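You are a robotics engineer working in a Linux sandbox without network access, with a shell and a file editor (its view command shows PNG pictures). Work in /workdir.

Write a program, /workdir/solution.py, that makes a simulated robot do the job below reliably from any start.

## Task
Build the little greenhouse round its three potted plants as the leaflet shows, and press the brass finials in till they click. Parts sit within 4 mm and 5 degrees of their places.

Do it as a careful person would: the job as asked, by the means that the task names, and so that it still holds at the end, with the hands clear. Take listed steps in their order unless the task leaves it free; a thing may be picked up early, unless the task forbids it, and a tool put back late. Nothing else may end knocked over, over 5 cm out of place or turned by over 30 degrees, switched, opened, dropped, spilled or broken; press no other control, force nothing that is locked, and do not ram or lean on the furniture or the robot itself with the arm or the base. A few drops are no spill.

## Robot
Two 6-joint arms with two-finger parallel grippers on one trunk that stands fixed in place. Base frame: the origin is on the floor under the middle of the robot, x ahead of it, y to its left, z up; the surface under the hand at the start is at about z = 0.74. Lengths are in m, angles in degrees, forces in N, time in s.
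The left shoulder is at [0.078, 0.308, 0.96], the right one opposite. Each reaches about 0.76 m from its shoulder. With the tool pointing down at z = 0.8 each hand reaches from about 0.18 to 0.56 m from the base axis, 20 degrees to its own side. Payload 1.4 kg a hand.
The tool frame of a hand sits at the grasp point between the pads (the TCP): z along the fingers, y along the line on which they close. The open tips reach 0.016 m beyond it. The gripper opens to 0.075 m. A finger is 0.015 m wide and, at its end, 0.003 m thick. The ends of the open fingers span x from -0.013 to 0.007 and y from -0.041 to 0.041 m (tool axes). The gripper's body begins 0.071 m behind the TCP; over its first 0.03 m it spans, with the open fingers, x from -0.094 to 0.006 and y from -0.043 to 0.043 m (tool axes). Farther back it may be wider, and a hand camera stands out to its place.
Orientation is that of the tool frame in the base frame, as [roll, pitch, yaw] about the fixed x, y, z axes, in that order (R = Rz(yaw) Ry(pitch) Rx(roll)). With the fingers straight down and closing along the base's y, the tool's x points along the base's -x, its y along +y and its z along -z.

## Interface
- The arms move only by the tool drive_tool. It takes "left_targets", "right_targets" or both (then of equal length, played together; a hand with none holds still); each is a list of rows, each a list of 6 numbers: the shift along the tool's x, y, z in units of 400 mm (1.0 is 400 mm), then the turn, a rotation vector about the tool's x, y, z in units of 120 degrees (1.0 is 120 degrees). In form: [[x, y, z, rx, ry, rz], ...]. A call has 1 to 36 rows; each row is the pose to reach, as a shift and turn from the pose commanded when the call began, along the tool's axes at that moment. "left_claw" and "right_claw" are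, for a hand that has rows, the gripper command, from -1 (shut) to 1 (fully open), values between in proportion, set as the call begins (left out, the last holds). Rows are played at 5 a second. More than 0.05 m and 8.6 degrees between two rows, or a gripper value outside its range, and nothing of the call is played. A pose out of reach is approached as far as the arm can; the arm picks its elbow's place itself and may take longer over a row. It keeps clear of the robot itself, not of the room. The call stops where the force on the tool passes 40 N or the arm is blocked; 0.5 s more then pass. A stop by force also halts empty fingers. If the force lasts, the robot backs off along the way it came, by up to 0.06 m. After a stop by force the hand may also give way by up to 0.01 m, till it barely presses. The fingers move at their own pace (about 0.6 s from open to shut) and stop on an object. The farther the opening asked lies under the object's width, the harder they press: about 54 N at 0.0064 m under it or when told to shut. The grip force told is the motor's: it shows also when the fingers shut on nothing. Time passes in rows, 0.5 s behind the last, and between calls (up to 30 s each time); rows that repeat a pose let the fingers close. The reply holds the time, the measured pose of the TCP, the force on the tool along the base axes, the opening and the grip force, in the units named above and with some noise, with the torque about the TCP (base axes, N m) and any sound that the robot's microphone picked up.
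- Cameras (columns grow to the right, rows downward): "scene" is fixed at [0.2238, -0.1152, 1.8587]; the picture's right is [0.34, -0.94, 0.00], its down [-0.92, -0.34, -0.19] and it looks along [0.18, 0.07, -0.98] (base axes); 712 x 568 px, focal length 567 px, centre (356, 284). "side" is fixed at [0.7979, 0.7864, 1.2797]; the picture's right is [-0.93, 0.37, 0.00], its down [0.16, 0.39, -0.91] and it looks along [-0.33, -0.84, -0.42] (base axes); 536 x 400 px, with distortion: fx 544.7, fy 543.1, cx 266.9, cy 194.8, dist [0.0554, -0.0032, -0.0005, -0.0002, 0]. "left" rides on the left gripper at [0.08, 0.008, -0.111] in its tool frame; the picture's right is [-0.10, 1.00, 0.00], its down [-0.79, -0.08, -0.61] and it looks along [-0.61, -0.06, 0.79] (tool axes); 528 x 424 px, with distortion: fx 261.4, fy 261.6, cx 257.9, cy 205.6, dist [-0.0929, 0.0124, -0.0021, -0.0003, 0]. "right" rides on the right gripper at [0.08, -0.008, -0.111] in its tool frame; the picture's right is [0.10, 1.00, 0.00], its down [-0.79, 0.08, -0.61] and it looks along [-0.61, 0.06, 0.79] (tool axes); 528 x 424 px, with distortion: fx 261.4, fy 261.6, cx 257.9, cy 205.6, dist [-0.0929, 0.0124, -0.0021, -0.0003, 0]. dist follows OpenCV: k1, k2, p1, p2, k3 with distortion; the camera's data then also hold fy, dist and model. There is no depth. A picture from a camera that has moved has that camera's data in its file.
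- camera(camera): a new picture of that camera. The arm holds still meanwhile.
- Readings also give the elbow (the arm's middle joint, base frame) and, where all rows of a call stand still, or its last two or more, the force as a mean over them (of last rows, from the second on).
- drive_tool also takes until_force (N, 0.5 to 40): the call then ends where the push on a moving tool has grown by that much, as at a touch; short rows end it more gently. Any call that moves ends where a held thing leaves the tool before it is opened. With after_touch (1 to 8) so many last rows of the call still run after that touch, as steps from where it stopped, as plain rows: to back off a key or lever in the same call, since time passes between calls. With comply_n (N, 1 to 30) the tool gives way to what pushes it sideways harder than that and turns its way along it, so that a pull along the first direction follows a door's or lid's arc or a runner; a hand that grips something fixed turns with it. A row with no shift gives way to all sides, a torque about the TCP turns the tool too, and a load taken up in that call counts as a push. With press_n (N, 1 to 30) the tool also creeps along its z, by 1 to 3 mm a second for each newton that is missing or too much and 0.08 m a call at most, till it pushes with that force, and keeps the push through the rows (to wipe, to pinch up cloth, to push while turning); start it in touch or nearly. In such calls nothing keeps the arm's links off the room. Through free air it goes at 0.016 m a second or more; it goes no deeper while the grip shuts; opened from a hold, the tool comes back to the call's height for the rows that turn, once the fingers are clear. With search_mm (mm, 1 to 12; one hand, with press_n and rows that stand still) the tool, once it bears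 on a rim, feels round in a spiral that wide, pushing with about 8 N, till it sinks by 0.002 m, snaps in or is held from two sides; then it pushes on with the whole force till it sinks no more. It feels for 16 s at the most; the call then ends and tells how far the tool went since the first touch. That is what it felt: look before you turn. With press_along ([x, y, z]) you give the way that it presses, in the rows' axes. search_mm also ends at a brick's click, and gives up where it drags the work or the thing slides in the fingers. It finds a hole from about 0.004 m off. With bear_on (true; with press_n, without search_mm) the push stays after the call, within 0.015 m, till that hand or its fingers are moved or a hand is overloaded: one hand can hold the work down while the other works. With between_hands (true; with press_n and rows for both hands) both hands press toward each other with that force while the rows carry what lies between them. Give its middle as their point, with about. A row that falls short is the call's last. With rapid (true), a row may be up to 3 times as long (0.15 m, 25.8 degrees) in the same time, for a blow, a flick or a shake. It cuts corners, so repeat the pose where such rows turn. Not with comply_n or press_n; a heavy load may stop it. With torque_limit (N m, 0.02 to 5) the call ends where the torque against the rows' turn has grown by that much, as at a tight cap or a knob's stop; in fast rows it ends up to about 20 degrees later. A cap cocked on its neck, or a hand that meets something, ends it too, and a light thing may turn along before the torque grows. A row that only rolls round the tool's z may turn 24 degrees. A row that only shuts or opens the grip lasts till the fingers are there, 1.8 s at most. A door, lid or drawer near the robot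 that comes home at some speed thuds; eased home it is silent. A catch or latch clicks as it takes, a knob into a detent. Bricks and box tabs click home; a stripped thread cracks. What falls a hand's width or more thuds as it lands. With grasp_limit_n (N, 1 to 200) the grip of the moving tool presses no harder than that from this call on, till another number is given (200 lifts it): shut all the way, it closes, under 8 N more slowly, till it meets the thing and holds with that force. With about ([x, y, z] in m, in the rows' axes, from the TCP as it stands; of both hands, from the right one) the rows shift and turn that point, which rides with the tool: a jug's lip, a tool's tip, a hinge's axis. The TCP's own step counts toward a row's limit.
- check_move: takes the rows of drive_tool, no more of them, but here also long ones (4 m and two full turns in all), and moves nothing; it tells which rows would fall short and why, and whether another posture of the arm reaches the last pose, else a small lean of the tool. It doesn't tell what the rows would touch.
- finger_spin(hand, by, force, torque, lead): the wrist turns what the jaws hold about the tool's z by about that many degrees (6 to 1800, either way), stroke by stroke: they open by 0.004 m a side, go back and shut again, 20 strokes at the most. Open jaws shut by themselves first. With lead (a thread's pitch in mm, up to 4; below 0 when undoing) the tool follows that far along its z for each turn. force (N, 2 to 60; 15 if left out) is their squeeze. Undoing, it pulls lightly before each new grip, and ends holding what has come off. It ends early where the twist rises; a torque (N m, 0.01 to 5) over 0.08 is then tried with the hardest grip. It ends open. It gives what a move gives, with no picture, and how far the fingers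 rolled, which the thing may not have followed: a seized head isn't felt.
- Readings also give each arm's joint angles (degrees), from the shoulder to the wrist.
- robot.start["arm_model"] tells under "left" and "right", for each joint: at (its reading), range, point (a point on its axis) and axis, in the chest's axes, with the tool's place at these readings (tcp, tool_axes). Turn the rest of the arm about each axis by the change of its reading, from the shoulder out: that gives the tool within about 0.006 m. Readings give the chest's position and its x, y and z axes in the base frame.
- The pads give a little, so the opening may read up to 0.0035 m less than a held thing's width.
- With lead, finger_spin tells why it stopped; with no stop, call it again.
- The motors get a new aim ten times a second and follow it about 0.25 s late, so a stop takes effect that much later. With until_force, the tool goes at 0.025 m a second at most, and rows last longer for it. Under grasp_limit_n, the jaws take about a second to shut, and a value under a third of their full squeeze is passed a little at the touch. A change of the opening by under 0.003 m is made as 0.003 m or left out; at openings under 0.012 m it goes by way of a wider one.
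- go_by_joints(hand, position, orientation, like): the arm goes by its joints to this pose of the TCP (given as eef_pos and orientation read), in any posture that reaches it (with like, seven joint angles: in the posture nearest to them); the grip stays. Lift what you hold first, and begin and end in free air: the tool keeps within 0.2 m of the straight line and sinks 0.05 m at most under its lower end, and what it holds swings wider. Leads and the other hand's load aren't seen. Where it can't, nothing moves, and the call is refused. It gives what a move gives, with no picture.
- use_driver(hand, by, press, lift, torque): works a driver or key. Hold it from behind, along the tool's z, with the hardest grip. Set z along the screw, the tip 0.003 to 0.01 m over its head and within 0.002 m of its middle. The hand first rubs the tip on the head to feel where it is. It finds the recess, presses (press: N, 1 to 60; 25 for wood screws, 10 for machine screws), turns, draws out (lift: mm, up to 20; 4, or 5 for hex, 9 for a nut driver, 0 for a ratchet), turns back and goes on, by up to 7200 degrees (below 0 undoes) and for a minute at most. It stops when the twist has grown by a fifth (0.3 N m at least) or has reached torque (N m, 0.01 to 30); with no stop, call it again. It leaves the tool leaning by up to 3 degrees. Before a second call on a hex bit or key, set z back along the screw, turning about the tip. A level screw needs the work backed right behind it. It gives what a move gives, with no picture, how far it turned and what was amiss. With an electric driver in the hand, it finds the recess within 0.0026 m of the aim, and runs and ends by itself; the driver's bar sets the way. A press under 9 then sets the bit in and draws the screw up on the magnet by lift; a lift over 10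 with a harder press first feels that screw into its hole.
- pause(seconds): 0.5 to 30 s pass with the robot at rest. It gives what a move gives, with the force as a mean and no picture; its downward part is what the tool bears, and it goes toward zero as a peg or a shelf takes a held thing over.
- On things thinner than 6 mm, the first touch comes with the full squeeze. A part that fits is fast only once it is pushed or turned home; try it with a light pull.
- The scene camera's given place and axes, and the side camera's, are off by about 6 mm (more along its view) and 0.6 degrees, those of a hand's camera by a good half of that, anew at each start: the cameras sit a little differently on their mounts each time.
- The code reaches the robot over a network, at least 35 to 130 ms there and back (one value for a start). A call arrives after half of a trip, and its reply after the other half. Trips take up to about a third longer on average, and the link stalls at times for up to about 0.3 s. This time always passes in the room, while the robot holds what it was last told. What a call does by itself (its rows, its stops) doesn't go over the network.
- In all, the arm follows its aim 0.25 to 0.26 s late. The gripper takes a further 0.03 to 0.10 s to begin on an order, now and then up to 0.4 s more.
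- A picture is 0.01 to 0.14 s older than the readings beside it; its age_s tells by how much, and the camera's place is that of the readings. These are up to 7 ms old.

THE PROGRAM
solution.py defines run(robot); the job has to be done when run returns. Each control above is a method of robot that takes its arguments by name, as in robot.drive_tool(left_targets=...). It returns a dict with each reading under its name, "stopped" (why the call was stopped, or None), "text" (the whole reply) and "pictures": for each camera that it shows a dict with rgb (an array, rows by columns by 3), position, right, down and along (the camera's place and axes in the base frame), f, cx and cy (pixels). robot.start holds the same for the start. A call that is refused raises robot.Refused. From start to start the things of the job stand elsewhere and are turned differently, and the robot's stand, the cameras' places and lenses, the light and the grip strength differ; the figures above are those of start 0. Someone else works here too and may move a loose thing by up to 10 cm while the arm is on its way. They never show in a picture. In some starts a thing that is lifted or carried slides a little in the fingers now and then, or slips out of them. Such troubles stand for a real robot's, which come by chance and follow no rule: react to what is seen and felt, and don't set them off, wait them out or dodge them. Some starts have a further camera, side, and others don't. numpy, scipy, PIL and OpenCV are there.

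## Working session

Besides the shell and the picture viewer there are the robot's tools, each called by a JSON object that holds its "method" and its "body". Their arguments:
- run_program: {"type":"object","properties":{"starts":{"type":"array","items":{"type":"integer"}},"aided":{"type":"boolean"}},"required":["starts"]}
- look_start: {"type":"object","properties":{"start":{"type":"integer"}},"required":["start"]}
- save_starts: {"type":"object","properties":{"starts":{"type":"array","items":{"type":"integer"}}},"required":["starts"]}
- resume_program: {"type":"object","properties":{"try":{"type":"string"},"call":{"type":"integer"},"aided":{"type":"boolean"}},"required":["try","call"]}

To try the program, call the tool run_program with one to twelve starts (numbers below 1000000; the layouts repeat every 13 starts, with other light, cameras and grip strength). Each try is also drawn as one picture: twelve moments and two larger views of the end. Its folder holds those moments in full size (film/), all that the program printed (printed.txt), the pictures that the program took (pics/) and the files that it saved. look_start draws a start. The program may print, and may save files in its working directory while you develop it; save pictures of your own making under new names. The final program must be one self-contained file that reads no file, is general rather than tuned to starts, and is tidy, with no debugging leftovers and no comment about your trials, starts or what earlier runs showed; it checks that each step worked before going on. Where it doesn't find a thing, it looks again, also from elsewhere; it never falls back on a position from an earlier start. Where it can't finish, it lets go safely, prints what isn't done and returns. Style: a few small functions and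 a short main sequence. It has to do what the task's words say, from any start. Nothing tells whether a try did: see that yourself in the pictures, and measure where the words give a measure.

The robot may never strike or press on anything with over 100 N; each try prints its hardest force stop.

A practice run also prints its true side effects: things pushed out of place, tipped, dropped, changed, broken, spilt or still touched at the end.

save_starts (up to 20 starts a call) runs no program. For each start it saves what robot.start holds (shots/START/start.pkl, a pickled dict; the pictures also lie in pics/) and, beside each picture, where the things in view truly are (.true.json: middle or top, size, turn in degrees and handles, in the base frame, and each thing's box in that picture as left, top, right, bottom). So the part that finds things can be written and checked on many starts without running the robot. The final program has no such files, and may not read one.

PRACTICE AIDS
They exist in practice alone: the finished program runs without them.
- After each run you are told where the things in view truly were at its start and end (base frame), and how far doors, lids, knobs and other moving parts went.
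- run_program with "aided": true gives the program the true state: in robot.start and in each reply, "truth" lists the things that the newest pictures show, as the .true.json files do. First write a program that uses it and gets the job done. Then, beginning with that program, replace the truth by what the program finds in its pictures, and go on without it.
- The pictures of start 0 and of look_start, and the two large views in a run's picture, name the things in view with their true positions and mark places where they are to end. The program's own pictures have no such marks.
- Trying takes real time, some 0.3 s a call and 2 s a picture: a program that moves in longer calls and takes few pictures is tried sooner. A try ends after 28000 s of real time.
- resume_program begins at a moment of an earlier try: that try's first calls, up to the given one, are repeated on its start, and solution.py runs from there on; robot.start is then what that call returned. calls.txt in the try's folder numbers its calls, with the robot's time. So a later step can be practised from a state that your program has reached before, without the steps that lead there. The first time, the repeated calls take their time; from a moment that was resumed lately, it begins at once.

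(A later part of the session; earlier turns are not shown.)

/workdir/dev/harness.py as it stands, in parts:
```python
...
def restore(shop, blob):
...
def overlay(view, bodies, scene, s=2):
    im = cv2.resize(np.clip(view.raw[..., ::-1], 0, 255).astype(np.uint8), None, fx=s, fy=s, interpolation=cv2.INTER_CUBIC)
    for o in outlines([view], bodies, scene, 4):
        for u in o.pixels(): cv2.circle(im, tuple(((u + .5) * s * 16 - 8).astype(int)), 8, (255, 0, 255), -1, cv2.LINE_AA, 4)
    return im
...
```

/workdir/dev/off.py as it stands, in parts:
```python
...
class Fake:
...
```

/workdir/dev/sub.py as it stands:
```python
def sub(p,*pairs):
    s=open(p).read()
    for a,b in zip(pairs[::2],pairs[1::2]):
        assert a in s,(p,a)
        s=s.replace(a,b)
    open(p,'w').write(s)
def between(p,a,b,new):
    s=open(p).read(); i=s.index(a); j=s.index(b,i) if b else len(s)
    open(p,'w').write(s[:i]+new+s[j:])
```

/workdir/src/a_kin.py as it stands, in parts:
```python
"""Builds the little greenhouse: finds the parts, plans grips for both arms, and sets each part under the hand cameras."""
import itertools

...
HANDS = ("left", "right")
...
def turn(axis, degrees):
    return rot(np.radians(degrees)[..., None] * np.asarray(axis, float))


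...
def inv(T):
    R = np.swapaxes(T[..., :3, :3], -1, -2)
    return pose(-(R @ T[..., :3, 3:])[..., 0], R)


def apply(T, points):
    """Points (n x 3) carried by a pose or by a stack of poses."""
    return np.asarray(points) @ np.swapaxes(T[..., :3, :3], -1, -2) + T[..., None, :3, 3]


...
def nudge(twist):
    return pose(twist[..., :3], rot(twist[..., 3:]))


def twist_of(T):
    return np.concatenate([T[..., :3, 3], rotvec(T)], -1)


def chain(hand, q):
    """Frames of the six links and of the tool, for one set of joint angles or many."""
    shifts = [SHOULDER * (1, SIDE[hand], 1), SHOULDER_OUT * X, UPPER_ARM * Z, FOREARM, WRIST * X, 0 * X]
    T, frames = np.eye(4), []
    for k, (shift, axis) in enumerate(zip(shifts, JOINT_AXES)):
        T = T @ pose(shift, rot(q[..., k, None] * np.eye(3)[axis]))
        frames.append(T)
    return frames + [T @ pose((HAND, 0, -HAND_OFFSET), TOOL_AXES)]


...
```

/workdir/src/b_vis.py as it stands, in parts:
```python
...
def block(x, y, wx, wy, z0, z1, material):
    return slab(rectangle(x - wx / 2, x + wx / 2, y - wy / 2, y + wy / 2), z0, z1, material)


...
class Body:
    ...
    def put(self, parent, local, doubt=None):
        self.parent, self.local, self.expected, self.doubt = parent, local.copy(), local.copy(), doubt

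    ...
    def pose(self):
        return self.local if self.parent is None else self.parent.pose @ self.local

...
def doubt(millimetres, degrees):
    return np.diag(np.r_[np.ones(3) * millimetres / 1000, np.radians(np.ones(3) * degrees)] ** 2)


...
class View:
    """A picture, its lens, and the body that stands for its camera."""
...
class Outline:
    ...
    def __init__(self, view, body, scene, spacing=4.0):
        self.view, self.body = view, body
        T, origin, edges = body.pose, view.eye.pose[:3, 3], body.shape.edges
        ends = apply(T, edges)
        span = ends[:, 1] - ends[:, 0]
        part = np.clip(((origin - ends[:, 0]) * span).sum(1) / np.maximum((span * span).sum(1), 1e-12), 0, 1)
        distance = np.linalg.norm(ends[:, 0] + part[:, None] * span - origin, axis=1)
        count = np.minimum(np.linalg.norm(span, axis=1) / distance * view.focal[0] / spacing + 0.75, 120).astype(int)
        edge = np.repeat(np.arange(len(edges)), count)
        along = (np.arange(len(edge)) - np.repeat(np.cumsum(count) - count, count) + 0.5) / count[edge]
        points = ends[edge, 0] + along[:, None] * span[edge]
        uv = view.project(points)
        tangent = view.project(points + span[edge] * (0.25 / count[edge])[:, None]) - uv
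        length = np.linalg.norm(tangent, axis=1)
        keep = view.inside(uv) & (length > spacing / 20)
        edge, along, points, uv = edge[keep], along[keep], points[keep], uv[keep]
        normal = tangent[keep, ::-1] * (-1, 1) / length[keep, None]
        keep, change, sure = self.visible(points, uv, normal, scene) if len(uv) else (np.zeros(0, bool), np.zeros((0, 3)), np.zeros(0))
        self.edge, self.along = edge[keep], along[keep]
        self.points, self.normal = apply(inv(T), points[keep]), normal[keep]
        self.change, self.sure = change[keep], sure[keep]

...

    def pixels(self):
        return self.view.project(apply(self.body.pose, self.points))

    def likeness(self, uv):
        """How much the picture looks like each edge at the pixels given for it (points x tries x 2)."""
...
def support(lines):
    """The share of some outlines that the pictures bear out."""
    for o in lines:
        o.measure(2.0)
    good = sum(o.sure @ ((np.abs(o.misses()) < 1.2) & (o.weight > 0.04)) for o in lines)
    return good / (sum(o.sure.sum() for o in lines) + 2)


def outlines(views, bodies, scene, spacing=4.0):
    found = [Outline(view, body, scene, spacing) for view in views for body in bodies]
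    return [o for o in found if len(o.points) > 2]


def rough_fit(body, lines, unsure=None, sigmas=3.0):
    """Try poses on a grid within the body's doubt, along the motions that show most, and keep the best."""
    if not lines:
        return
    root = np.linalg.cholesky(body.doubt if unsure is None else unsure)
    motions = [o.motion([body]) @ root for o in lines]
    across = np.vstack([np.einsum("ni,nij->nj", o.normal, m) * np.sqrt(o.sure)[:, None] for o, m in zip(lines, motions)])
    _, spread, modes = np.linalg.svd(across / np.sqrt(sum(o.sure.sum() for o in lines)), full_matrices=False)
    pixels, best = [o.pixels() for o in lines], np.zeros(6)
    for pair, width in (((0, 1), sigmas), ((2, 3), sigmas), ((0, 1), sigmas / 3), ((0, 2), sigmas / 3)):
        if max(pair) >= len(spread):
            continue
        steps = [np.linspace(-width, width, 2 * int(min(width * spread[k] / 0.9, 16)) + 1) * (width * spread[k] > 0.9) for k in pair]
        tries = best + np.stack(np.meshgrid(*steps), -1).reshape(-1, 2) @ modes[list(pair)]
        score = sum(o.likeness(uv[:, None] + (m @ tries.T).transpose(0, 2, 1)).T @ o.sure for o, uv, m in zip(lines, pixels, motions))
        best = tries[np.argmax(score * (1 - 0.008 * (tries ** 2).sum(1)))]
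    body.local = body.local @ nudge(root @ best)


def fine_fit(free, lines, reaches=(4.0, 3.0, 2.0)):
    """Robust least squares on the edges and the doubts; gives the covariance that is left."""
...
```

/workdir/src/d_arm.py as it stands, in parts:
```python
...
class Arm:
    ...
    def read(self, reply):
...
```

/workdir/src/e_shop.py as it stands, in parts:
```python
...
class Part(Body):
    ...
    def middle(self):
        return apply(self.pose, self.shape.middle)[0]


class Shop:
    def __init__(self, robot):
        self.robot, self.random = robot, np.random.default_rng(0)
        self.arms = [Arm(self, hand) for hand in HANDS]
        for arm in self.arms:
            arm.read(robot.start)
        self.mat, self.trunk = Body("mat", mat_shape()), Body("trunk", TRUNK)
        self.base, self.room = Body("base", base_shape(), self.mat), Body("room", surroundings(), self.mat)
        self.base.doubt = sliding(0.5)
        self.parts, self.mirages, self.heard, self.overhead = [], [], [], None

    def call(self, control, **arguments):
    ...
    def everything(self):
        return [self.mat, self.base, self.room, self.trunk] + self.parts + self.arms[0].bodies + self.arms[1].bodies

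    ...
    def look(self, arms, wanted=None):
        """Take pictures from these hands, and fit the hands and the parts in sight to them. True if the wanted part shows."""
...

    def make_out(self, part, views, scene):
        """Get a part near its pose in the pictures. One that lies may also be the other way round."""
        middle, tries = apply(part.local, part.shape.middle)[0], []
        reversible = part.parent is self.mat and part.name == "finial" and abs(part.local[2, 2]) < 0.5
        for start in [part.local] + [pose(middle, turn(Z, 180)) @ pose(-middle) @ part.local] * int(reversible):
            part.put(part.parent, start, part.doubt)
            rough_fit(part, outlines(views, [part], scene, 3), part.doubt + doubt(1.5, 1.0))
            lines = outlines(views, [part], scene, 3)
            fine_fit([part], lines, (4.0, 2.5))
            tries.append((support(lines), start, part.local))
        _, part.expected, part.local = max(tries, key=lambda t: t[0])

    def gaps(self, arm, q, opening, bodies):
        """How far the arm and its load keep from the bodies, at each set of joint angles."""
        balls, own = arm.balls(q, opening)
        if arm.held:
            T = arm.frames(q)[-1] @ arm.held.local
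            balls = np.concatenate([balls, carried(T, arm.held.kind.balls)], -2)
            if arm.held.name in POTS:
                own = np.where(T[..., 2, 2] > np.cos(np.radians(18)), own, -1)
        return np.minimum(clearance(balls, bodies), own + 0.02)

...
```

View /tmp/a.jpg

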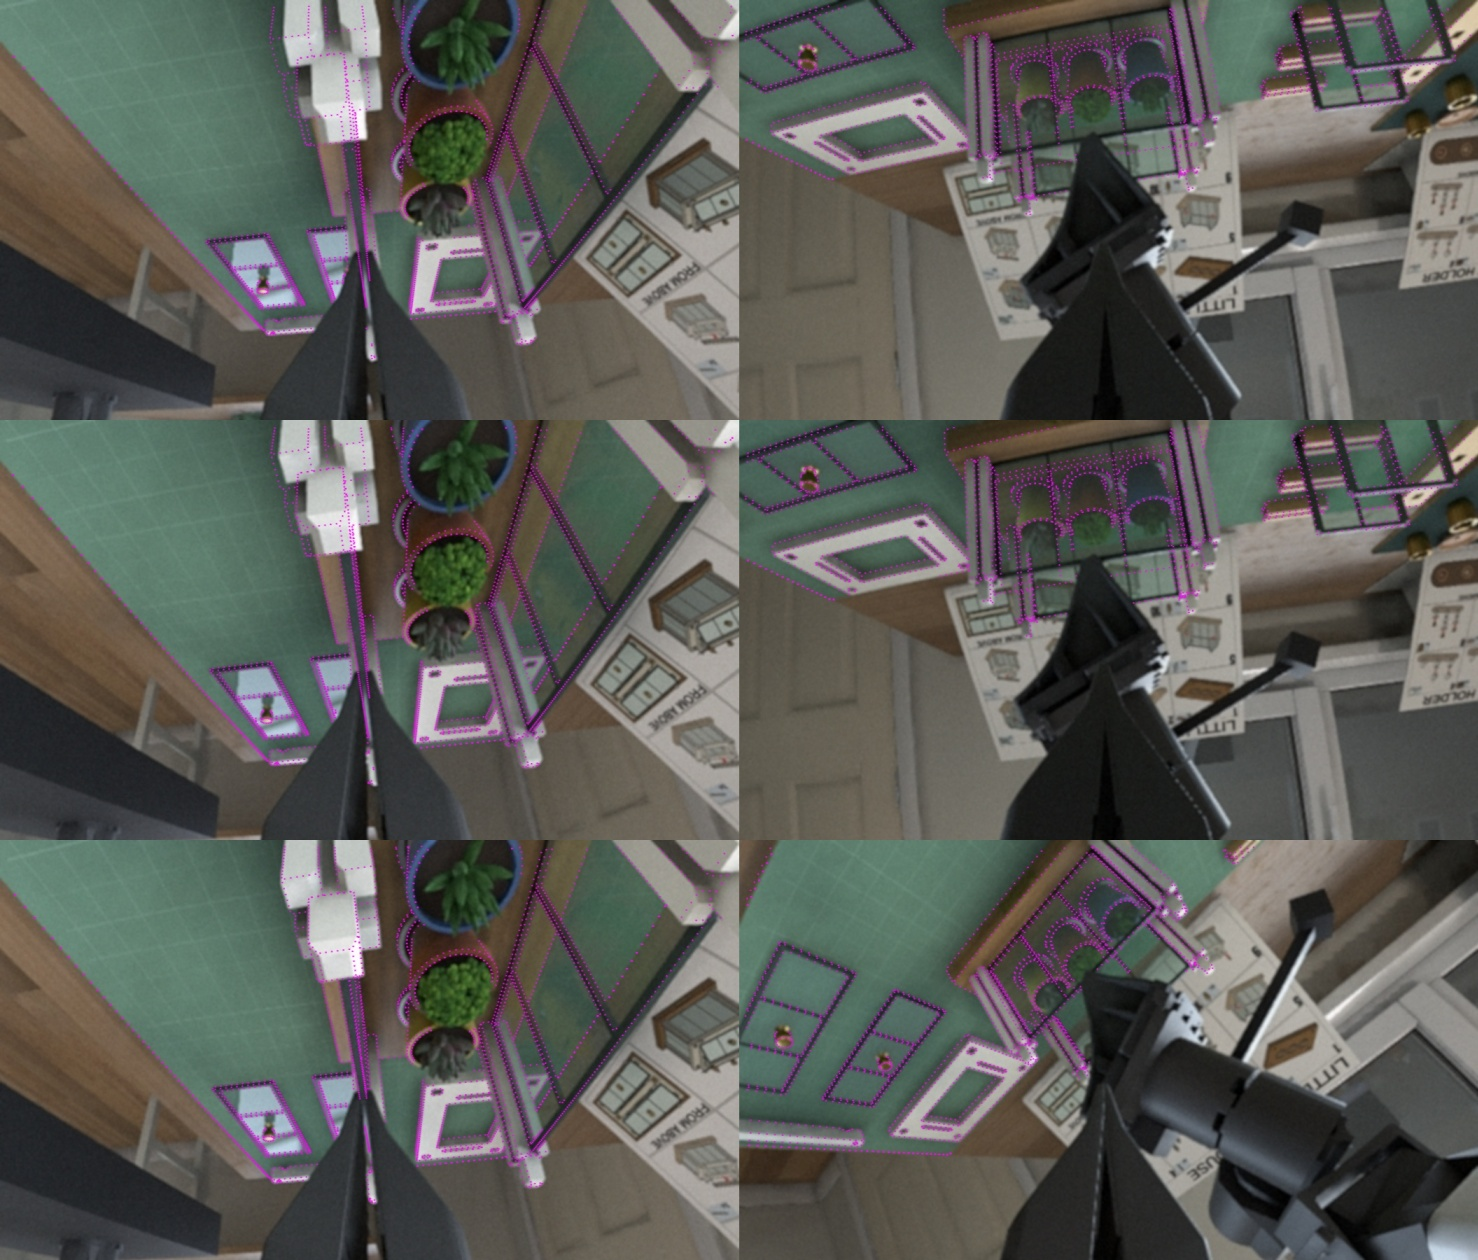

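View /tmp/b.jpg

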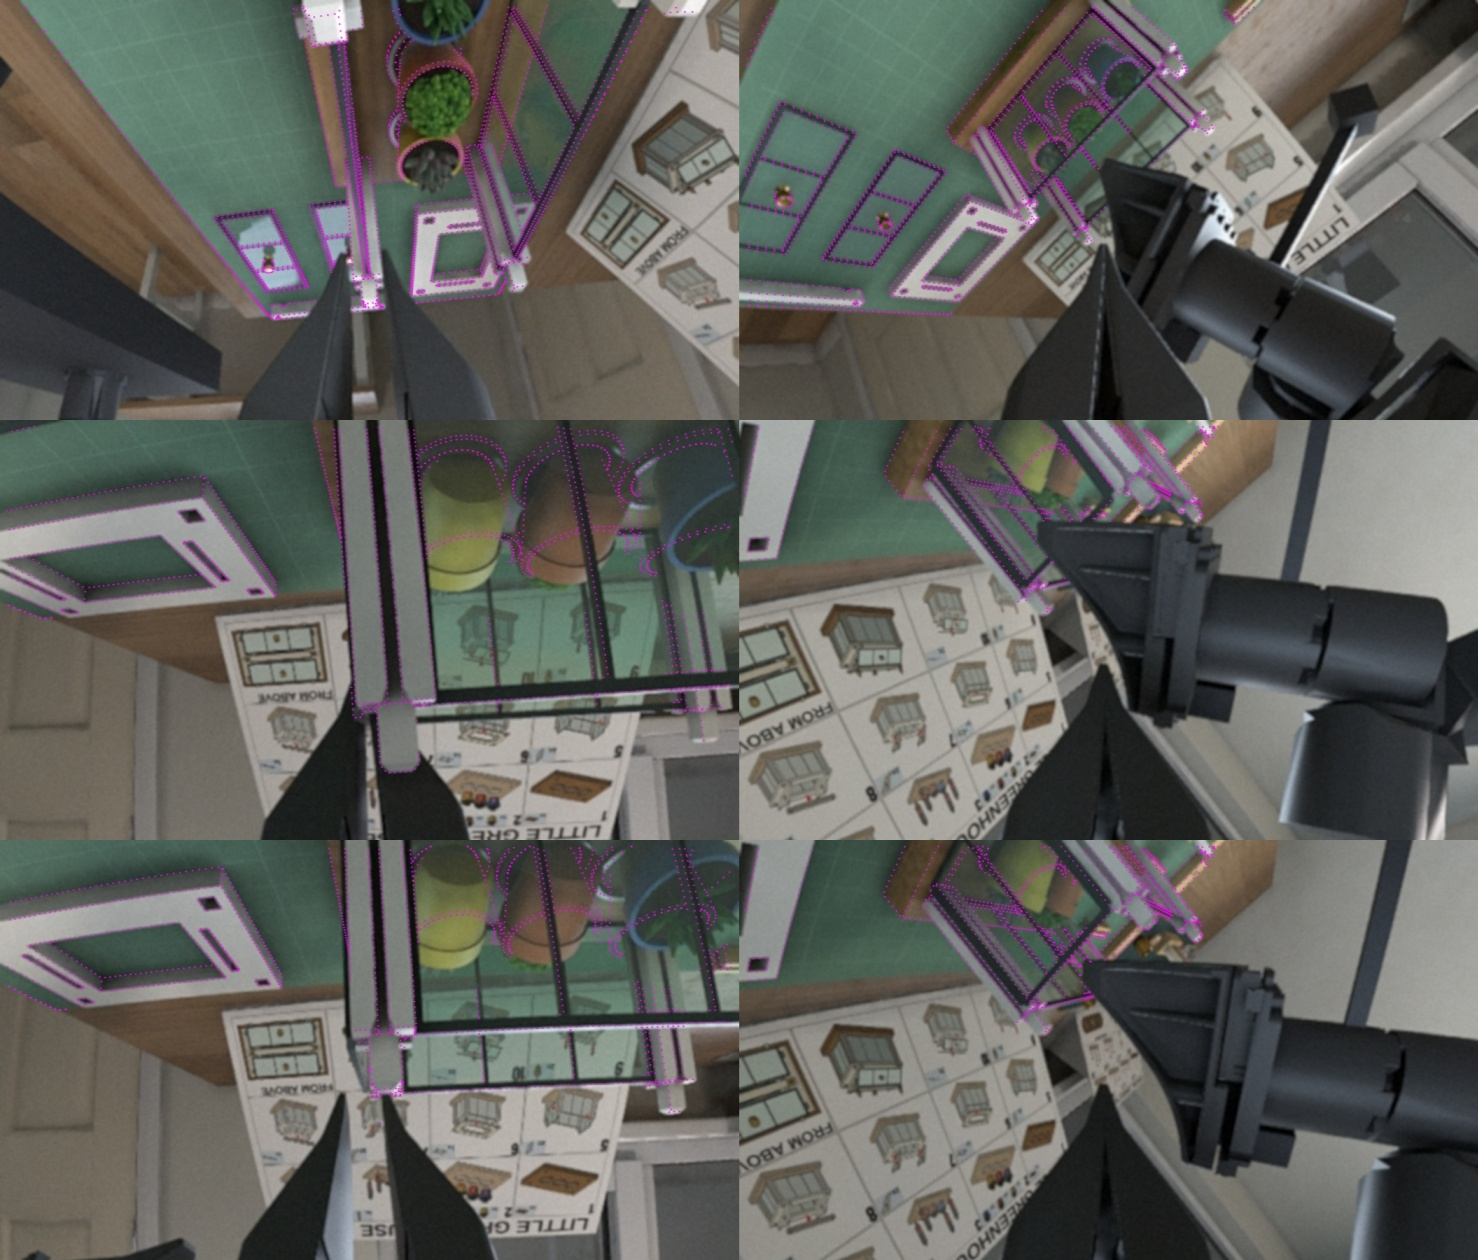

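```bash
cd /workdir && python -c "
import pickle,numpy as np
np.set_printoptions(precision=1,suppress=True,linewidth=200)
L=pickle.load(open('runs/018_start1/log.pkl','rb'))
for n,name,k,r in L:
    if 478<=n<=494:
        t=k.get('left_targets')
        print(n,name,len(t) if t else '', (np.array(t[-1])*[400,400,400,120,120,120]) if t else '', 't',r['time'], np.array(r['left_eef_pos'])*1000, r['left_orientation'], 'F',r['left_force'], r['left_joint angles'], r['stopped'])
        if n==483: print(r['text'])
"; ls runs/018_start1/film; sed -n 480,492p runs/018_start1/calls.txt | cut -c1-150
```

```text
478 drive_tool 2 [-0.5 -0.2  0.3  0.1 -0.1 -0.1] t 811.2 [460.  -99.2 988.5] [-177.2, 44.3, -175.2] F [1.7, -3.1, 0.6] [51.7, 53.4, 0.0, 30.9, 64.9, 123.7, 45.8] None
481 drive_tool 5 [29.6  3.8 27.6 -2.9  2.8  2.7] t 813.7 [459.2 -98.8 980. ] [-178.3, 43.8, -176.0] F [-1.0, 1.8, 1.0] [51.7, 53.6, 0.0, 32.1, 64.4, 123.7, 45.8] None
482 drive_tool 4 [ 2.1  1.   1.3 -0.2  0.2  0.2] t 815.1 [458.5 -97.7 975.6] [-179.1, 43.4, -176.5] F [0.7, -1.4, 1.7] [51.7, 53.8, 0.0, 32.7, 64.4, 123.7, 45.8] None
483 drive_tool 17 [77.9  4.  84.   1.7  0.1  0.5] t 819.6 [ 482.8 -107.   890.9] [-171.2, 49.7, -170.4] F [-0.3, -0.9, -1.9] [50.9, 48.8, 0.0, 65.3, 27.7, 125.5, 43.7] stopped in row 17 (left hand): the arm was blocked; the commanded pose is now the measured one
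time: 819.6
left_eef_pos: [0.4828, -0.107, 0.8909]
left_orientation: [-171.2, 49.7, -170.4]
left_force: [-0.3, -0.9, -1.9]
left_torque: [-0.02, 0.05, -0.03]
left_opening: 0.002
left_grasp_force: 56.1
left_joint angles: [50.9, 48.8, 0.0, 65.3, 27.7, 125.5, 43.7]
left_elbow: [0.1979, 0.13, 1.134]
right_eef_pos: [0.4513, -0.1988, 0.9524]
right_orientation: [119.7, 38.9, -169.4]
right_force: [-0.6, -0.3, -0.2]
right_torque: [0.01, -0.02, -0.06]
right_opening: 0.0
right_grasp_force: 41.1
right_joint angles: [-6.3, 30.0, 0.0, 90.1, 53.0, 22.9, -35.4]
right_elbow: [0.211, -0.317, 1.1891]
left joints allow a turn about the tool's z of: [160.0, -70.0]
chest position: [0.0001, -0.0001, 0.9599]
chest axes: [[1.0, 0.0, 0.0], [0.0, 1.0, 0.0], [0.0, 0.0, 1.0]]
stops so far: 1
stopped in row 17 (left hand): the arm was blocked; the commanded pose is now the measured one
484 go_by_joints   t 820.4 [ 487.5 -110.1  908.9] [-168.3, 51.6, -167.7] F [-1.1, 0.8, 0.3] [51.0, 47.5, 0.0, 64.8, 26.9, 126.5, 43.7] None
485 drive_tool 25 [40.9  7.9  0.1 -1.3  6.8  2.7] t 826.0 [ 460.4 -107.1  869.4] [-174.2, 44.7, -174.2] F [-1.4, 1.6, 0.6] [51.8, 49.4, 0.0, 66.1, 31.4, 122.4, 45.3] None
486 drive_tool 24 [-7.1 10.4  2.5 -2.  -1.8  1.5] t 831.4 [ 461.2 -104.8  866.4] [-175.2, 45.0, -175.0] F [0.8, -0.9, 0.6] [51.8, 49.6, 0.0, 66.6, 30.8, 123.0, 44.8] None
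487 drive_tool 23 [-0.7  2.5  0.4 -0.1 -0.  -0.2] t 836.5 [ 461.7 -104.6  866.3] [-175.3, 45.2, -175.0] F [1.0, -3.8, 1.0] [51.7, 49.7, 0.0, 66.6, 30.8, 123.1, 44.8] None
488 drive_tool 24 [-2.2 -0.6 -1.6  0.3 -0.3 -0.3] t 842.0 [ 462.1 -104.7  866.1] [-175.3, 45.3, -175.0] F [1.5, -4.0, 1.1] [51.8, 49.7, 0.0, 66.6, 30.7, 123.2, 44.7] None
491 drive_tool 2 [ -4.3 -14.2  -5.5   2.5  -0.2  -1.7] t 844.2 [ 461.5 -105.9  866.3] [-175.1, 45.3, -174.8] F [-0.3, 0.3, -0.7] [51.8, 49.7, 0.0, 66.6, 30.5, 123.2, 44.8] None
492 drive_tool 2 [0. 0. 0. 0. 0. 0.] t 845.4 [ 461.7 -105.8  866.4] [-175.1, 45.3, -174.8] F [-0.2, 0.4, -0.2] [51.8, 49.7, 0.0, 66.6, 30.5, 123.2, 44.8] None
493 drive_tool 6 [-10.   -1.1 -43.   -0.1  -1.1  -0.8] t 847.2 [ 443.1 -107.6  896. ] [-174.2, 45.8, -174.0] F [3.7, -3.7, -0.3] [53.7, 45.3, 0.0, 67.8, 34.2, 124.4, 46.9] None
00_318s.png
01_356s.png
02_398s.png
03_442s.png
04_492s.png
05_550s.png
06_581s.png
07_646s.png
08_719s.png
09_802s.png
10_893s.png
11_936s.png
480 811.4 s camera
481 813.7 s drive_tool
482 815.1 s drive_tool
483 819.6 s drive_tool
484 820.4 s go_by_joints
485 826.0 s drive_tool
486 831.4 s drive_tool
487 836.5 s drive_tool
488 842.0 s drive_tool
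489 842.0 s camera
490 842.1 s camera
491 844.2 s drive_tool
492 845.4 s drive_tool
```

View /workdir/runs/018_start1/look0480.jpg

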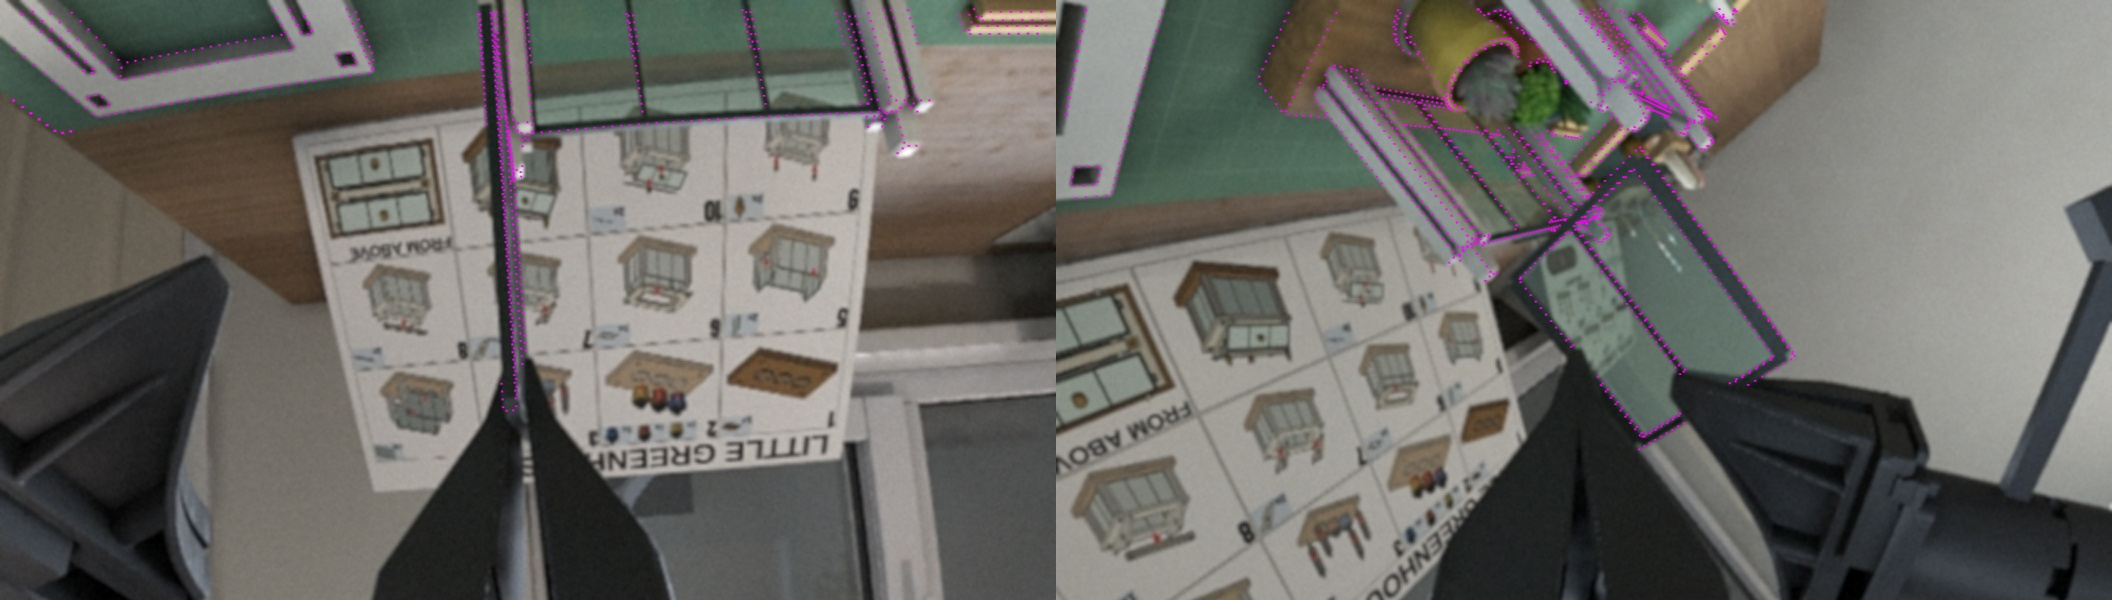

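```bash
cd /workdir && for d in runs/*; do echo $d $(stat -c %y $d/solution.py | cut -c12-19) $(stat -c %y $d/printed.txt | cut -c12-19) $(stat -c %y $d/film.png | cut -c12-19) $(ls -tr $d/pics 2>/dev/null | head -1 | xargs -I{} stat -c %y $d/pics/{} | cut -c12-19) $(wc -l < $d/calls.txt); done; df -h /workdir | tail -1; du -sh runs
```

```text
runs/002_start10 00:00:00
runs/003_start1 18:30:46 18:31:52 00:00:00 00:00:00 107
runs/004_start4 18:37:31 18:38:27 00:00:00 00:00:00 128
runs/004_start9 18:37:30 18:38:24 00:00:00 00:00:00 128
runs/005_start9 18:40:06 18:40:07 00:00:00 00:00:00 191
runs/006_start1 18:47:41 18:47:42 00:00:00 00:00:00 118
runs/007_start1 18:50:27 18:50:27 00:00:00 00:00:00 82
runs/008_start1 18:52:12 18:52:12 00:00:00 00:00:00 60
runs/009_start0 19:08:02 19:08:05 00:00:00 00:00:00 13
runs/009_start1 19:08:03 19:08:05 00:00:00 00:00:00 13
runs/009_start10 19:07:32 19:07:35 00:00:00 00:00:00 13
runs/009_start11 19:07:46 19:07:49 00:00:00 00:00:00 13
runs/009_start2 19:07:48 19:07:51 00:00:00 00:00:00 13
runs/009_start3 19:07:48 19:07:51 00:00:00 00:00:00 13
runs/009_start4 19:07:47 19:07:50 00:00:00 00:00:00 13
runs/009_start5 19:08:00 19:08:03 00:00:00 00:00:00 13
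runs/009_start6 19:07:32 19:07:36 00:00:00 00:00:00 13
runs/009_start7 19:08:01 19:08:04 00:00:00 00:00:00 13
runs/009_start8 19:07:33 19:07:36 00:00:00 00:00:00 13
runs/009_start9 19:07:31 19:07:35 00:00:00 00:00:00 13
runs/010_start1 19:24:04 19:28:11 00:00:00 00:00:00 206
runs/011_start1 19:29:53 19:33:01 00:00:00 00:00:00 281
runs/012_start1 19:35:03 19:35:15 00:00:00 00:00:00 236
runs/013_start1 19:35:40 19:36:15 00:00:00 00:00:00 321
runs/014_start1 19:37:04 19:37:39 00:00:00 00:00:00 235
runs/015_start1 19:39:19 19:56:54 00:00:00 00:00:00 1094
runs/016_start1 19:58:56 19:59:24 00:00:00 00:00:00 292
runs/017_start1 20:01:42 20:03:08 00:00:00 00:00:00 431
runs/018_start1 20:04:07 20:13:12 00:00:00 00:00:00 532
/dev/vda        252G  2.2G   79G   3% /
680M	runsstat: cannot statx 'runs/002_start10/solution.py': No such file or directory
stat: cannot statx 'runs/002_start10/printed.txt': No such file or directory
stat: cannot statx 'runs/002_start10/film.png': No such file or directory
bash: runs/002_start10/calls.txt: No such file or directory
```

```bash
cd /workdir && cat dev/off.py dev/g3.py dev/build.py; ls shots | tr '\n' ' '; python - <<'E'
import json
d=json.load(open('/workdir/shots/1/pics/'+sorted(__import__('os').listdir('/workdir/shots/1/pics'))[0].split('.')[0].replace('left','scene')+'.true.json'))
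print(json.dumps(d)[:1500])
E
```

```text
"""offline shop from saved starts"""
import time,sys,pickle,json,glob
for f in sorted(glob.glob('/workdir/src/[a-h]_*.py')): exec(compile(open(f).read(),f,'exec'))
np.set_printoptions(precision=2,suppress=True,linewidth=200)
NAMES={'corner post':'post','wide pane':'wide','narrow pane':'narrow','gable':'gable','eaves frame':'eaves','ridge bar':'ridge','roof pane':'roof','small aloe pot':'blue','small moss pot':'red','small houseleek pot':'yellow'}
def truth(start):
    T={}
    for f in glob.glob(f'/workdir/shots/{start%13}/pics/*.true.json'):
        for t in json.load(open(f))['things']: T[(t['name'],tuple(t['centre']))]=t
    w=max(t['centre'] for t in T.values() if t['name']=='wide pane')
    K=pose((w[0]-.11,w[1]-.225,.749))
    return K,[(NAMES[t['name']],inv(K)@pose((*t['centre'][:2],t['foot_top_z'][0]),turn(Z,t['yaw']+90.))) for t in T.values()]
class Fake:
    def __init__(s,start): s.start=pickle.load(open(f'/workdir/shots/{start%13}/start.pkl','rb'))
def offline(start):
    shop=Shop(Fake(start));K,L=truth(start);shop.mat.put(None,K)
    shop.parts=[Part(n,shop.mat,pose(p),doubt(.5,.5)) for n,p in RACKED]+[Part(n,shop.mat,T,doubt(1,1)) for n,T in L if n in LOOSE]
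    rng=np.random.default_rng(start)
    for n in ('roof','roof','finial','finial')[sum(p.name=='roof' for p in shop.parts):]:
        while 1:
            T=pose((rng.uniform(-.22,.1),rng.uniform(-.35,.35),.006*(n=='finial')),turn(Z,rng.uniform(0,360))@(turn(Y,90.) if n=='finial' else np.eye(3)))
            if clearance(carried(pose(.012*Z)@K@T,KINDS[n].balls)[None],shop.standing())[0]>.008:break
        shop.parts.append(Part(n,shop.mat,T,doubt(1,1)))
    return shop
def overlay(view,bodies,scene,s=2):
    im=cv2.resize(np.clip(view.rgb[...,::-1],0,255).astype(np.uint8),None,fx=s,fy=s,interpolation=cv2.INTER_CUBIC)
    for o in outlines([view],bodies,scene,3/s*1.5):
        for u in o.pixels(): cv2.circle(im,tuple(((u+.5)*s*16-8).astype(int)),8,(255,0,255),-1,cv2.LINE_AA,4)
    return im
def parked(start):
    L=pickle.load(open(f'/workdir/runs/009_start{start}/log.pkl','rb'));shop=Shop(Fake(start))
    for a in shop.arms: a.reading=a.aim=L[a.hand,0.075][2];a.update()
    return shop,L
def real(start):
    shop=Shop(Fake(start));K,L=truth(start);shop.mat.put(None,K)
    shop.parts=[Part(n,shop.mat,T,doubt(1,1)) for n,T in pickle.load(open(f'/workdir/dev/found{start}.pkl','rb'))]
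    return shop
exec(open('/workdir/dev/off.py').read())
for start in map(int,sys.argv[1:]):
    shop=real(start);s=f'START {start} {shop.mat.pose[:2,3]}';t0=time.time()
    for name,place,depth in STEPS:
        res=[];some=[p for p in shop.parts if p.name==name and p.home is None]
        for part in some:
            plan=Plan(shop,part,place,depth/1000)
            c,_,*g=plan.first_grip()
            if np.isfinite(c): res.append((c,part,plan,g))
        if not some: s+=f' | MISSING {name}';continue
        if not res: s+=f' | FAIL {name} {part.local[:2,3]*1000}';part=some[0]
        else:
            c,part,plan,(arm,g,way)=min(res,key=lambda r:r[0]);t=f' | {name} {c:.1f}{arm.hand[0]} t{np.degrees(np.arccos(np.clip(-(part.pose@g.poses[0])[2,2],-1,1))):.0f}'+f' skew{g.skews[0]:.0f}'*bool(g.skews[0]);c0=c
            for k in range(4):
                c,what,how=plan.onward(arm,g)[0];t+=f' >{what} {c:.1f}'
                if what!='pass':break
                arm,g=shop.other(arm),how
            if what=='place': t+=f' t{np.degrees(np.arccos(np.clip(-(how[0]@g.poses[0])[2,2],-1,1))):.0f}'+f' drop{how[1]*1000:.0f}'*bool(how[1])
            if c0>4.5 or k or what!='place': s+=t
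        part.put(shop.mat,place,doubt(.5,.5));part.home=place
    print(s,f'({time.time()-t0:.0f}s)',flush=True)
"""build solution.py: python dev/build.py [extra files appended]"""
import glob,sys
s=''.join(open(f).read() for f in sorted(glob.glob('/workdir/src/[a-z]_*.py')))
for f in sys.argv[1:]: s+='\n\n'+open(f).read()
open('/workdir/solution.py','w').write(s)
0 1 10 11 12 2 3 4 5 6 7 8 9 {"time_s": 0.0, "things": [{"name": "small aloe pot", "centre": [0.343, -0.107, 0.778], "size": [0.042, 0.042, 0.058], "yaw": -30.0, "tilt": 0, "foot_top_z": [0.749, 0.807], "box": [436, 278, 463, 306]}, {"name": "small moss pot", "centre": [0.261, 0.081, 0.778], "size": [0.042, 0.042, 0.058], "yaw": -154.0, "tilt": 0, "foot_top_z": [0.749, 0.807], "box": [361, 378, 388, 405]}, {"name": "small houseleek pot", "centre": [0.302, -0.008, 0.778], "size": [0.042, 0.042, 0.058], "yaw": 85.0, "tilt": 0, "foot_top_z": [0.749, 0.807], "box": [397, 328, 423, 355]}, {"name": "corner post", "centre": [0.56, 0.35, 0.816], "size": [0.018, 0.018, 0.132], "yaw": -90.0, "tilt": 0, "foot_top_z": [0.75, 0.882], "box": [116, 290, 151, 321]}, {"name": "corner post", "centre": [0.5, 0.35, 0.816], "size": [0.018, 0.018, 0.132], "yaw": -90.0, "tilt": 0, "foot_top_z": [0.75, 0.882], "box": [132, 324, 166, 352]}, {"name": "corner post", "centre": [0.44, 0.35, 0.816], "size": [0.018, 0.018, 0.132], "yaw": -90.0, "tilt": 0, "foot_top_z": [0.75, 0.882], "box": [148, 359, 182, 384]}, {"name": "corner post", "centre": [0.38, 0.35, 0.816], "size": [0.018, 0.018, 0.132], "yaw": -90.0, "tilt": 0, "foot_top_z": [0.75, 0.882], "box": [165, 394, 198, 418]}, {"name": "wide pane", "centre": [0.57, 0.21, 0.798], "size": [0.15, 0.003, 0.099], "yaw": -90.0, "tilt": 0, "foot_top_z": [0.749, 0.848], "box": [164, 232, 258, 293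]}, {"name": "narrow pane", "centre": [0.466, 0.21, 0.798], "size": [0.082, 0.003, 0.099], "yaw
```

```bash
cd /workdir && cat dev/d2.py; cat dev/j1.py | head -20; python - <<'E'
import json,glob
for f in glob.glob('/workdir/shots/1/pics/*.true.json')[:1]:
    d=json.load(open(f)); print(d.keys()); print([ (t['name'],t['size']) for t in d['things']])
E
```

```text
exec(open('/workdir/dev/off.py').read())
for s in map(int,sys.argv[1:]):
    shop,L=parked(s);t0=time.time();K,TL=truth(s)
    ok=find_kit(shop,L['scene'])
    v=View(L['scene'],shop.overhead);txt=f'{s} {ok}';search(shop,v,LOOSE)
    for p in shop.parts[10:]:
        c=apply(p.local,p.shape.middle)[0];n=p.name
        e=min([norm(T[:2,3]-c[:2]) for m,T in TL if m==n]+[9])*1000
        txt+=f" {n}"+(f"[{e:.0f}]" if e<30 else f"({c[0]*1000:.0f},{c[1]*1000:.0f})")
    print(txt,f'{time.time()-t0:.1f}s')
    pickle.dump([(p.name,p.local) for p in shop.parts],open(f'dev/found{s}.pkl','wb'))
exec(open('/workdir/dev/off.py').read())
def joints(run,hand):
    L=pickle.load(open(f'runs/{run}/log.pkl','rb'));T=None;out=[]
    import glob
    st=sorted(glob.glob(f'runs/{run}/step*.pkl'))
    if st and L[0][0]>5: T=fk(hand,pickle.load(open(st[0],'rb'))['arms'][HANDS.index(hand)][5])
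    for n,name,k,r in L:
        q=np.radians(np.delete(r[hand+'_joint angles'],2)-JOINT_ZERO)*JOINT_SIGNS[hand]
        J=jacobian(hand,q)[:3];q=q+J.T@np.linalg.solve(J@J.T+.012*np.eye(3),r[hand+'_eef_pos']-fk(hand,q)[:3,3])
        rows=None
        if name=='go_by_joints' and k['hand']==hand: T=pose(k['position'],Rotation.from_euler('xyz',k['orientation'],degrees=True).as_matrix())
        if hand+'_targets' in k:
            TT=T@nudge(np.array(k[hand+'_targets'])*np.repeat([.4,np.radians(120)],3));T=TT[-1];rows=np.degrees(ik(hand,TT))
        if T is not None: out.append((n,rows,np.degrees(ik(hand,T)),np.degrees(q),r))
    return out
if __name__=='__main__' and len(sys.argv)>3:
    O=joints(sys.argv[1],sys.argv[2])
    for a,b in zip(O,O[1:]):
        if int(sys.argv[3])<=b[0]<=int(sys.argv[4]): print(b[0],0 if b[1] is None else len(b[1]),'daim',b[2]-a[2],'dq',b[3]-a[3],'slack',b[2]-b[3])
dict_keys(['time_s', 'things'])
[('small aloe pot', [0.042, 0.042, 0.058]), ('small moss pot', [0.042, 0.042, 0.058]), ('small houseleek pot', [0.042, 0.042, 0.058]), ('corner post', [0.018, 0.018, 0.132]), ('corner post', [0.018, 0.018, 0.132]), ('corner post', [0.018, 0.018, 0.132]), ('corner post', [0.018, 0.018, 0.132]), ('wide pane', [0.15, 0.003, 0.099]), ('narrow pane', [0.082, 0.003, 0.099]), ('wide pane', [0.15, 0.003, 0.099]), ('narrow pane', [0.082, 0.003, 0.099]), ('eaves frame', [0.184, 0.116, 0.012]), ('ridge bar', [0.17, 0.012, 0.018]), ('gable', [0.136, 0.006, 0.053]), ('roof pane', [0.16, 0.058, 0.018]), ('gable', [0.136, 0.006, 0.053])]
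```

```bash
cd /workdir && cat > /tmp/e.py <<'E'
exec(open('/workdir/dev/sub.py').read())
sub('src/a_kin.py','''def chain(hand, q):''','''def adjoint(T):
    """Carries a small shift and turn from the axes of a pose to those of its parent."""
    R = T[:3, :3]
    return np.block([[R, np.cross(T[:3, 3], R.T).T], [0 * R, R]])


def chain(hand, q):''')
between('src/b_vis.py','''    pixels, best = [o.pixels() for o in lines], np.zeros(6)''','''    body.local = body.local @ nudge(root @ best)''',
'''    every = 1 + sum(len(o.points) for o in lines) // 250
    some, best = [(o.thinned(every), m[::every]) for o, m in zip(lines, motions)], np.zeros(6)
    for group, width, most in (((0, 1, 2), 3.0, 9), ((0, 1), 0.7, 5), ((2, 3), 3.0, 14), ((0, 4), 1.5, 8), ((1, 2), 0.7, 5)):
        if max(group) < len(spread):
            steps = [np.linspace(-width, width, 2 * int(min(width * spread[k] / 0.9, most)) + 1) * (width * spread[k] > 0.9) for k in group]
            tries = best + np.stack(np.meshgrid(*steps), -1).reshape(-1, len(group)) @ modes[list(group)]
            score = sum(o.likeness(o.pixels()[:, None] + (m @ tries.T).transpose(0, 2, 1)).T @ o.sure for o, m in some)
            best = tries[np.argmax(score * (1 - 0.008 * (tries ** 2).sum(1)))]
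''')
sub('src/b_vis.py','def rough_fit(body, lines, unsure=None, sigmas=3.0):','def rough_fit(body, lines, unsure=None):',
'''    def pixels(self):''','''    def thinned(self, every):
        few = copy.copy(self)
        few.points, few.normal, few.change, few.sure = (a[::every] for a in (self.points, self.normal, self.change, self.sure))
        return few

    def pixels(self):''',
'''        edge, along, points, uv = edge[keep], along[keep], points[keep], uv[keep]''','''        points, uv = points[keep], uv[keep]''',
'''        self.edge, self.along = edge[keep], along[keep]\n''','')
sub('src/a_kin.py','import itertools','import copy\nimport itertools')
sub('src/e_shop.py','''        return apply(self.pose, self.shape.middle)[0]
''','''        return apply(self.pose, self.shape.middle)[0]

    def feet(self):
        return apply(self.local, self.kind.feet)

    def slip(self, millimetres, degrees):
        """The doubt that comes of sliding between the pads, or about on what the part stands on."""
        square, pivot = (Y, 0 * Z) if self.parent.name == "hand" else (Z, apply(self.local, self.shape.middle)[0])
        carry = adjoint(inv(self.local) @ pose(pivot))
        return carry @ doubt(millimetres * (1 - square), degrees * square) @ carry.T

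    def unsettle(self, millimetres, degrees):
        self.doubt = self.doubt + self.slip(millimetres, degrees) + doubt(millimetres / 4, degrees / 4)
''')
between('src/e_shop.py','    def make_out','    def gaps','''    def make_out(self, part, views, scene):
        """Get a part near its pose in the pictures. It may have slid, and one that lies may be the other way round."""
        middle, unsure, tries = apply(part.local, part.shape.middle)[0], part.doubt, []
        reversible = part.parent is self.mat and part.name == "finial" and abs(part.local[2, 2]) < 0.5
        starts = [part.local] + [pose(middle, turn(Z, 180)) @ pose(-middle) @ part.local] * int(reversible)
        for wide in (0, 1):
            for start in starts * (max([t[0] for t in tries], default=0) < 0.65):
                part.put(part.parent, start)
                part.doubt = unsure + wide * part.slip(5, 7)
                rough_fit(part, outlines(views, [part], scene, 3), part.doubt + doubt(1.0, 0.7))
                for reaches in ((4.0,), (2.5,)):
                    lines = outlines(views, [part], scene, 3)
                    fine_fit([part], lines, reaches)
                tries.append((support(lines) - 0.06 * wide, start, part.local, part.doubt))
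        _, part.expected, part.local, part.doubt = max(tries, key=lambda t: t[0])

''')
E
python /tmp/e.py
cat > dev/rp.py <<'E'
"""replay looks: rp.py RUNDIR N..."""
exec(open('/workdir/dev/off.py').read()); exec(open('/workdir/dev/harness.py').read())
def replay(run,n,prep=None):
    blob,hands,w,pics=pickle.load(open(f'{run}/look{n:04d}.pkl','rb'))
    shop=Shop(Fake(1));restore(shop,blob);views=[]
    def view(arm):
        p=dict(pics[hands.index(arm.hand)]);p['rgb']=cv2.imdecode(p['rgb'],1);v=View(p,arm.eye);v.raw=p['rgb'];views.append(v);return v
    shop.view=view;part=shop.parts[w] if w is not None else None
    if prep: prep(shop,part)
    P=part.local if part else None;t=time.time()
    shop.look([shop.arms[HANDS.index(h)] for h in hands],part);t=time.time()-t
    if part: print(n,part.name,f'{part.shown:.2f}',[(round(support(L),2),int(sum(o.sure.sum() for o in L))) for L in [outlines([v],[part],shop.everything(),2.4) for v in views]],twist_of(inv(P)@part.local)*U,f'{t:.1f}s')
    return shop,views,part
if __name__=='__main__':
    run=glob.glob('/workdir/runs/'+sys.argv[1]+'*')[0];ims=[]
    for n in map(int,sys.argv[2:]):
        shop,views,part=replay(run,n)
        ims.append(np.hstack([overlay(v,[shop.mat,shop.base]+shop.parts,shop.everything())[:600] for v in views]))
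    w=max(i.shape[1] for i in ims);cv2.imwrite('/tmp/a.jpg',np.vstack([np.pad(i,((0,0),(0,w-i.shape[1]),(0,0))) for i in ims[:2]]))
E
python dev/rp.py 018 371 376 391 358 362 328 343 356 470 480 490 220 228 248 208 | sed 's/np.float64//g'
```

```text
Traceback (most recent call last):
  File "/workdir/dev/rp.py", line 17, in <module>
    shop,views,part=replay(run,n)
                    ~~~~~~^^^^^^^
  File "/workdir/dev/rp.py", line 11, in replay
    shop.look([shop.arms[HANDS.index(h)] for h in hands],part);t=time.time()-t
    ~~~~~~~~~^^^^^^^^^^^^^^^^^^^^^^^^^^^^^^^^^^^^^^^^^^^^^^^^^
  File "/workdir/src/e_shop.py", line 90, in look
    self.make_out(wanted, views, scene)
    ~~~~~~~~~~~~~^^^^^^^^^^^^^^^^^^^^^^
  File "/workdir/src/e_shop.py", line 113, in make_out
    for start in starts * (max([t[0] for t in tries], default=0) < 0.65):
                 ~~~~~~~^~~~~~~~~~~~~~~~~~~~~~~~~~~~~~~~~~~~~~~~~~~~~~~~
TypeError: can't multiply sequence by non-int of type 'numpy.bool'
```

```bash
cd /workdir && cat > /tmp/e.py <<'E'
exec(open('/workdir/dev/sub.py').read())
between('src/e_shop.py','        for wide in (0, 1):','        _, part.expected','''        for wide, start in itertools.product((0, 1), starts):
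            if wide and max(t[0] for t in tries) > 0.65:
                break
            part.put(part.parent, start)
            part.doubt = unsure + wide * part.slip(5, 7)
            rough_fit(part, outlines(views, [part], scene, 3), part.doubt + doubt(1.0, 0.7))
            for reach in (4.0, 2.5):
                lines = outlines(views, [part], scene, 3)
                fine_fit([part], lines, (reach,))
            tries.append((support(lines) - 0.06 * wide, start, part.local, part.doubt))
''')
E
python /tmp/e.py; python dev/rp.py 018 371 376 391 358 362 328 343 356 470 480 490 220 228 248 208 | sed 's/np.float64//g'
```

```text
371 wide 0.44 [((0.33), 307), ((0.56), 65)] [ 2.6 -2.9  1.5  0.1 -0.8 -2. ] 1.3s
376 wide 0.62 [((0.57), 472), ((0.83), 118)] [ -0.4  -2.6 -14.7   3.9  -0.5   0.1] 1.1s
391 wide 0.50 [((0.55), 441), ((0.28), 76)] [ 1.8 -2.1  0.4 -3.8 -0.7  1.6] 1.2s
358 wide 0.56 [((0.56), 273)] [-0.4  0.  -0.1  0.   0.4 -0. ] 0.7s
362 wide 0.61 [((0.61), 353)] [ 0.1  0.2  0.1 -0.1 -0.  -0. ] 0.6s
328 wide 0.48 [((0.43), 369), ((0.79), 54)] [ 0.   0.  -0.5  0.1 -0.1 -0.1] 1.0s
343 wide 0.56 [((0.49), 374), ((0.84), 78)] [ 0.   0.1  0.   0.  -0.   0. ] 0.9s
356 wide 0.85 [(0.0, 0), ((0.85), 250)] [ 0.2  0.1 -0.5  0.2 -0.1  0.6] 0.9s
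470 narrow 0.76 [((0.62), 126), ((0.84), 237)] [ 0.1 -0.1  0.2 -0.2 -0.3 -0. ] 0.7s
480 narrow 0.78 [((0.75), 169), ((0.8), 227)] [-0.1 -0.  -0.  -0.   0.  -0.1] 0.7s
490 narrow 0.81 [((0.87), 68), ((0.81), 194)] [ 1.1  3.9 -0.4  1.9  0.2  2.1] 1.0s
220 post 0.82 [((0.86), 415), ((0.66), 92)] [ 0.2  0.3 -0.6 -0.7 -0.1  0.2] 0.9s
228 post 0.83 [((0.84), 429), ((0.73), 90)] [-0.  -0.1 -0.1  0.  -0.   0.1] 0.8s
248 post 0.78 [((0.81), 358), ((0.74), 157)] [ 0.1  0.1  0.2  0.1 -0.2  0.1] 0.8s
208 post 0.87 [((0.86), 318)] [-0.  -0.2  0.3  0.2  0.1 -0.4] 0.3s
```

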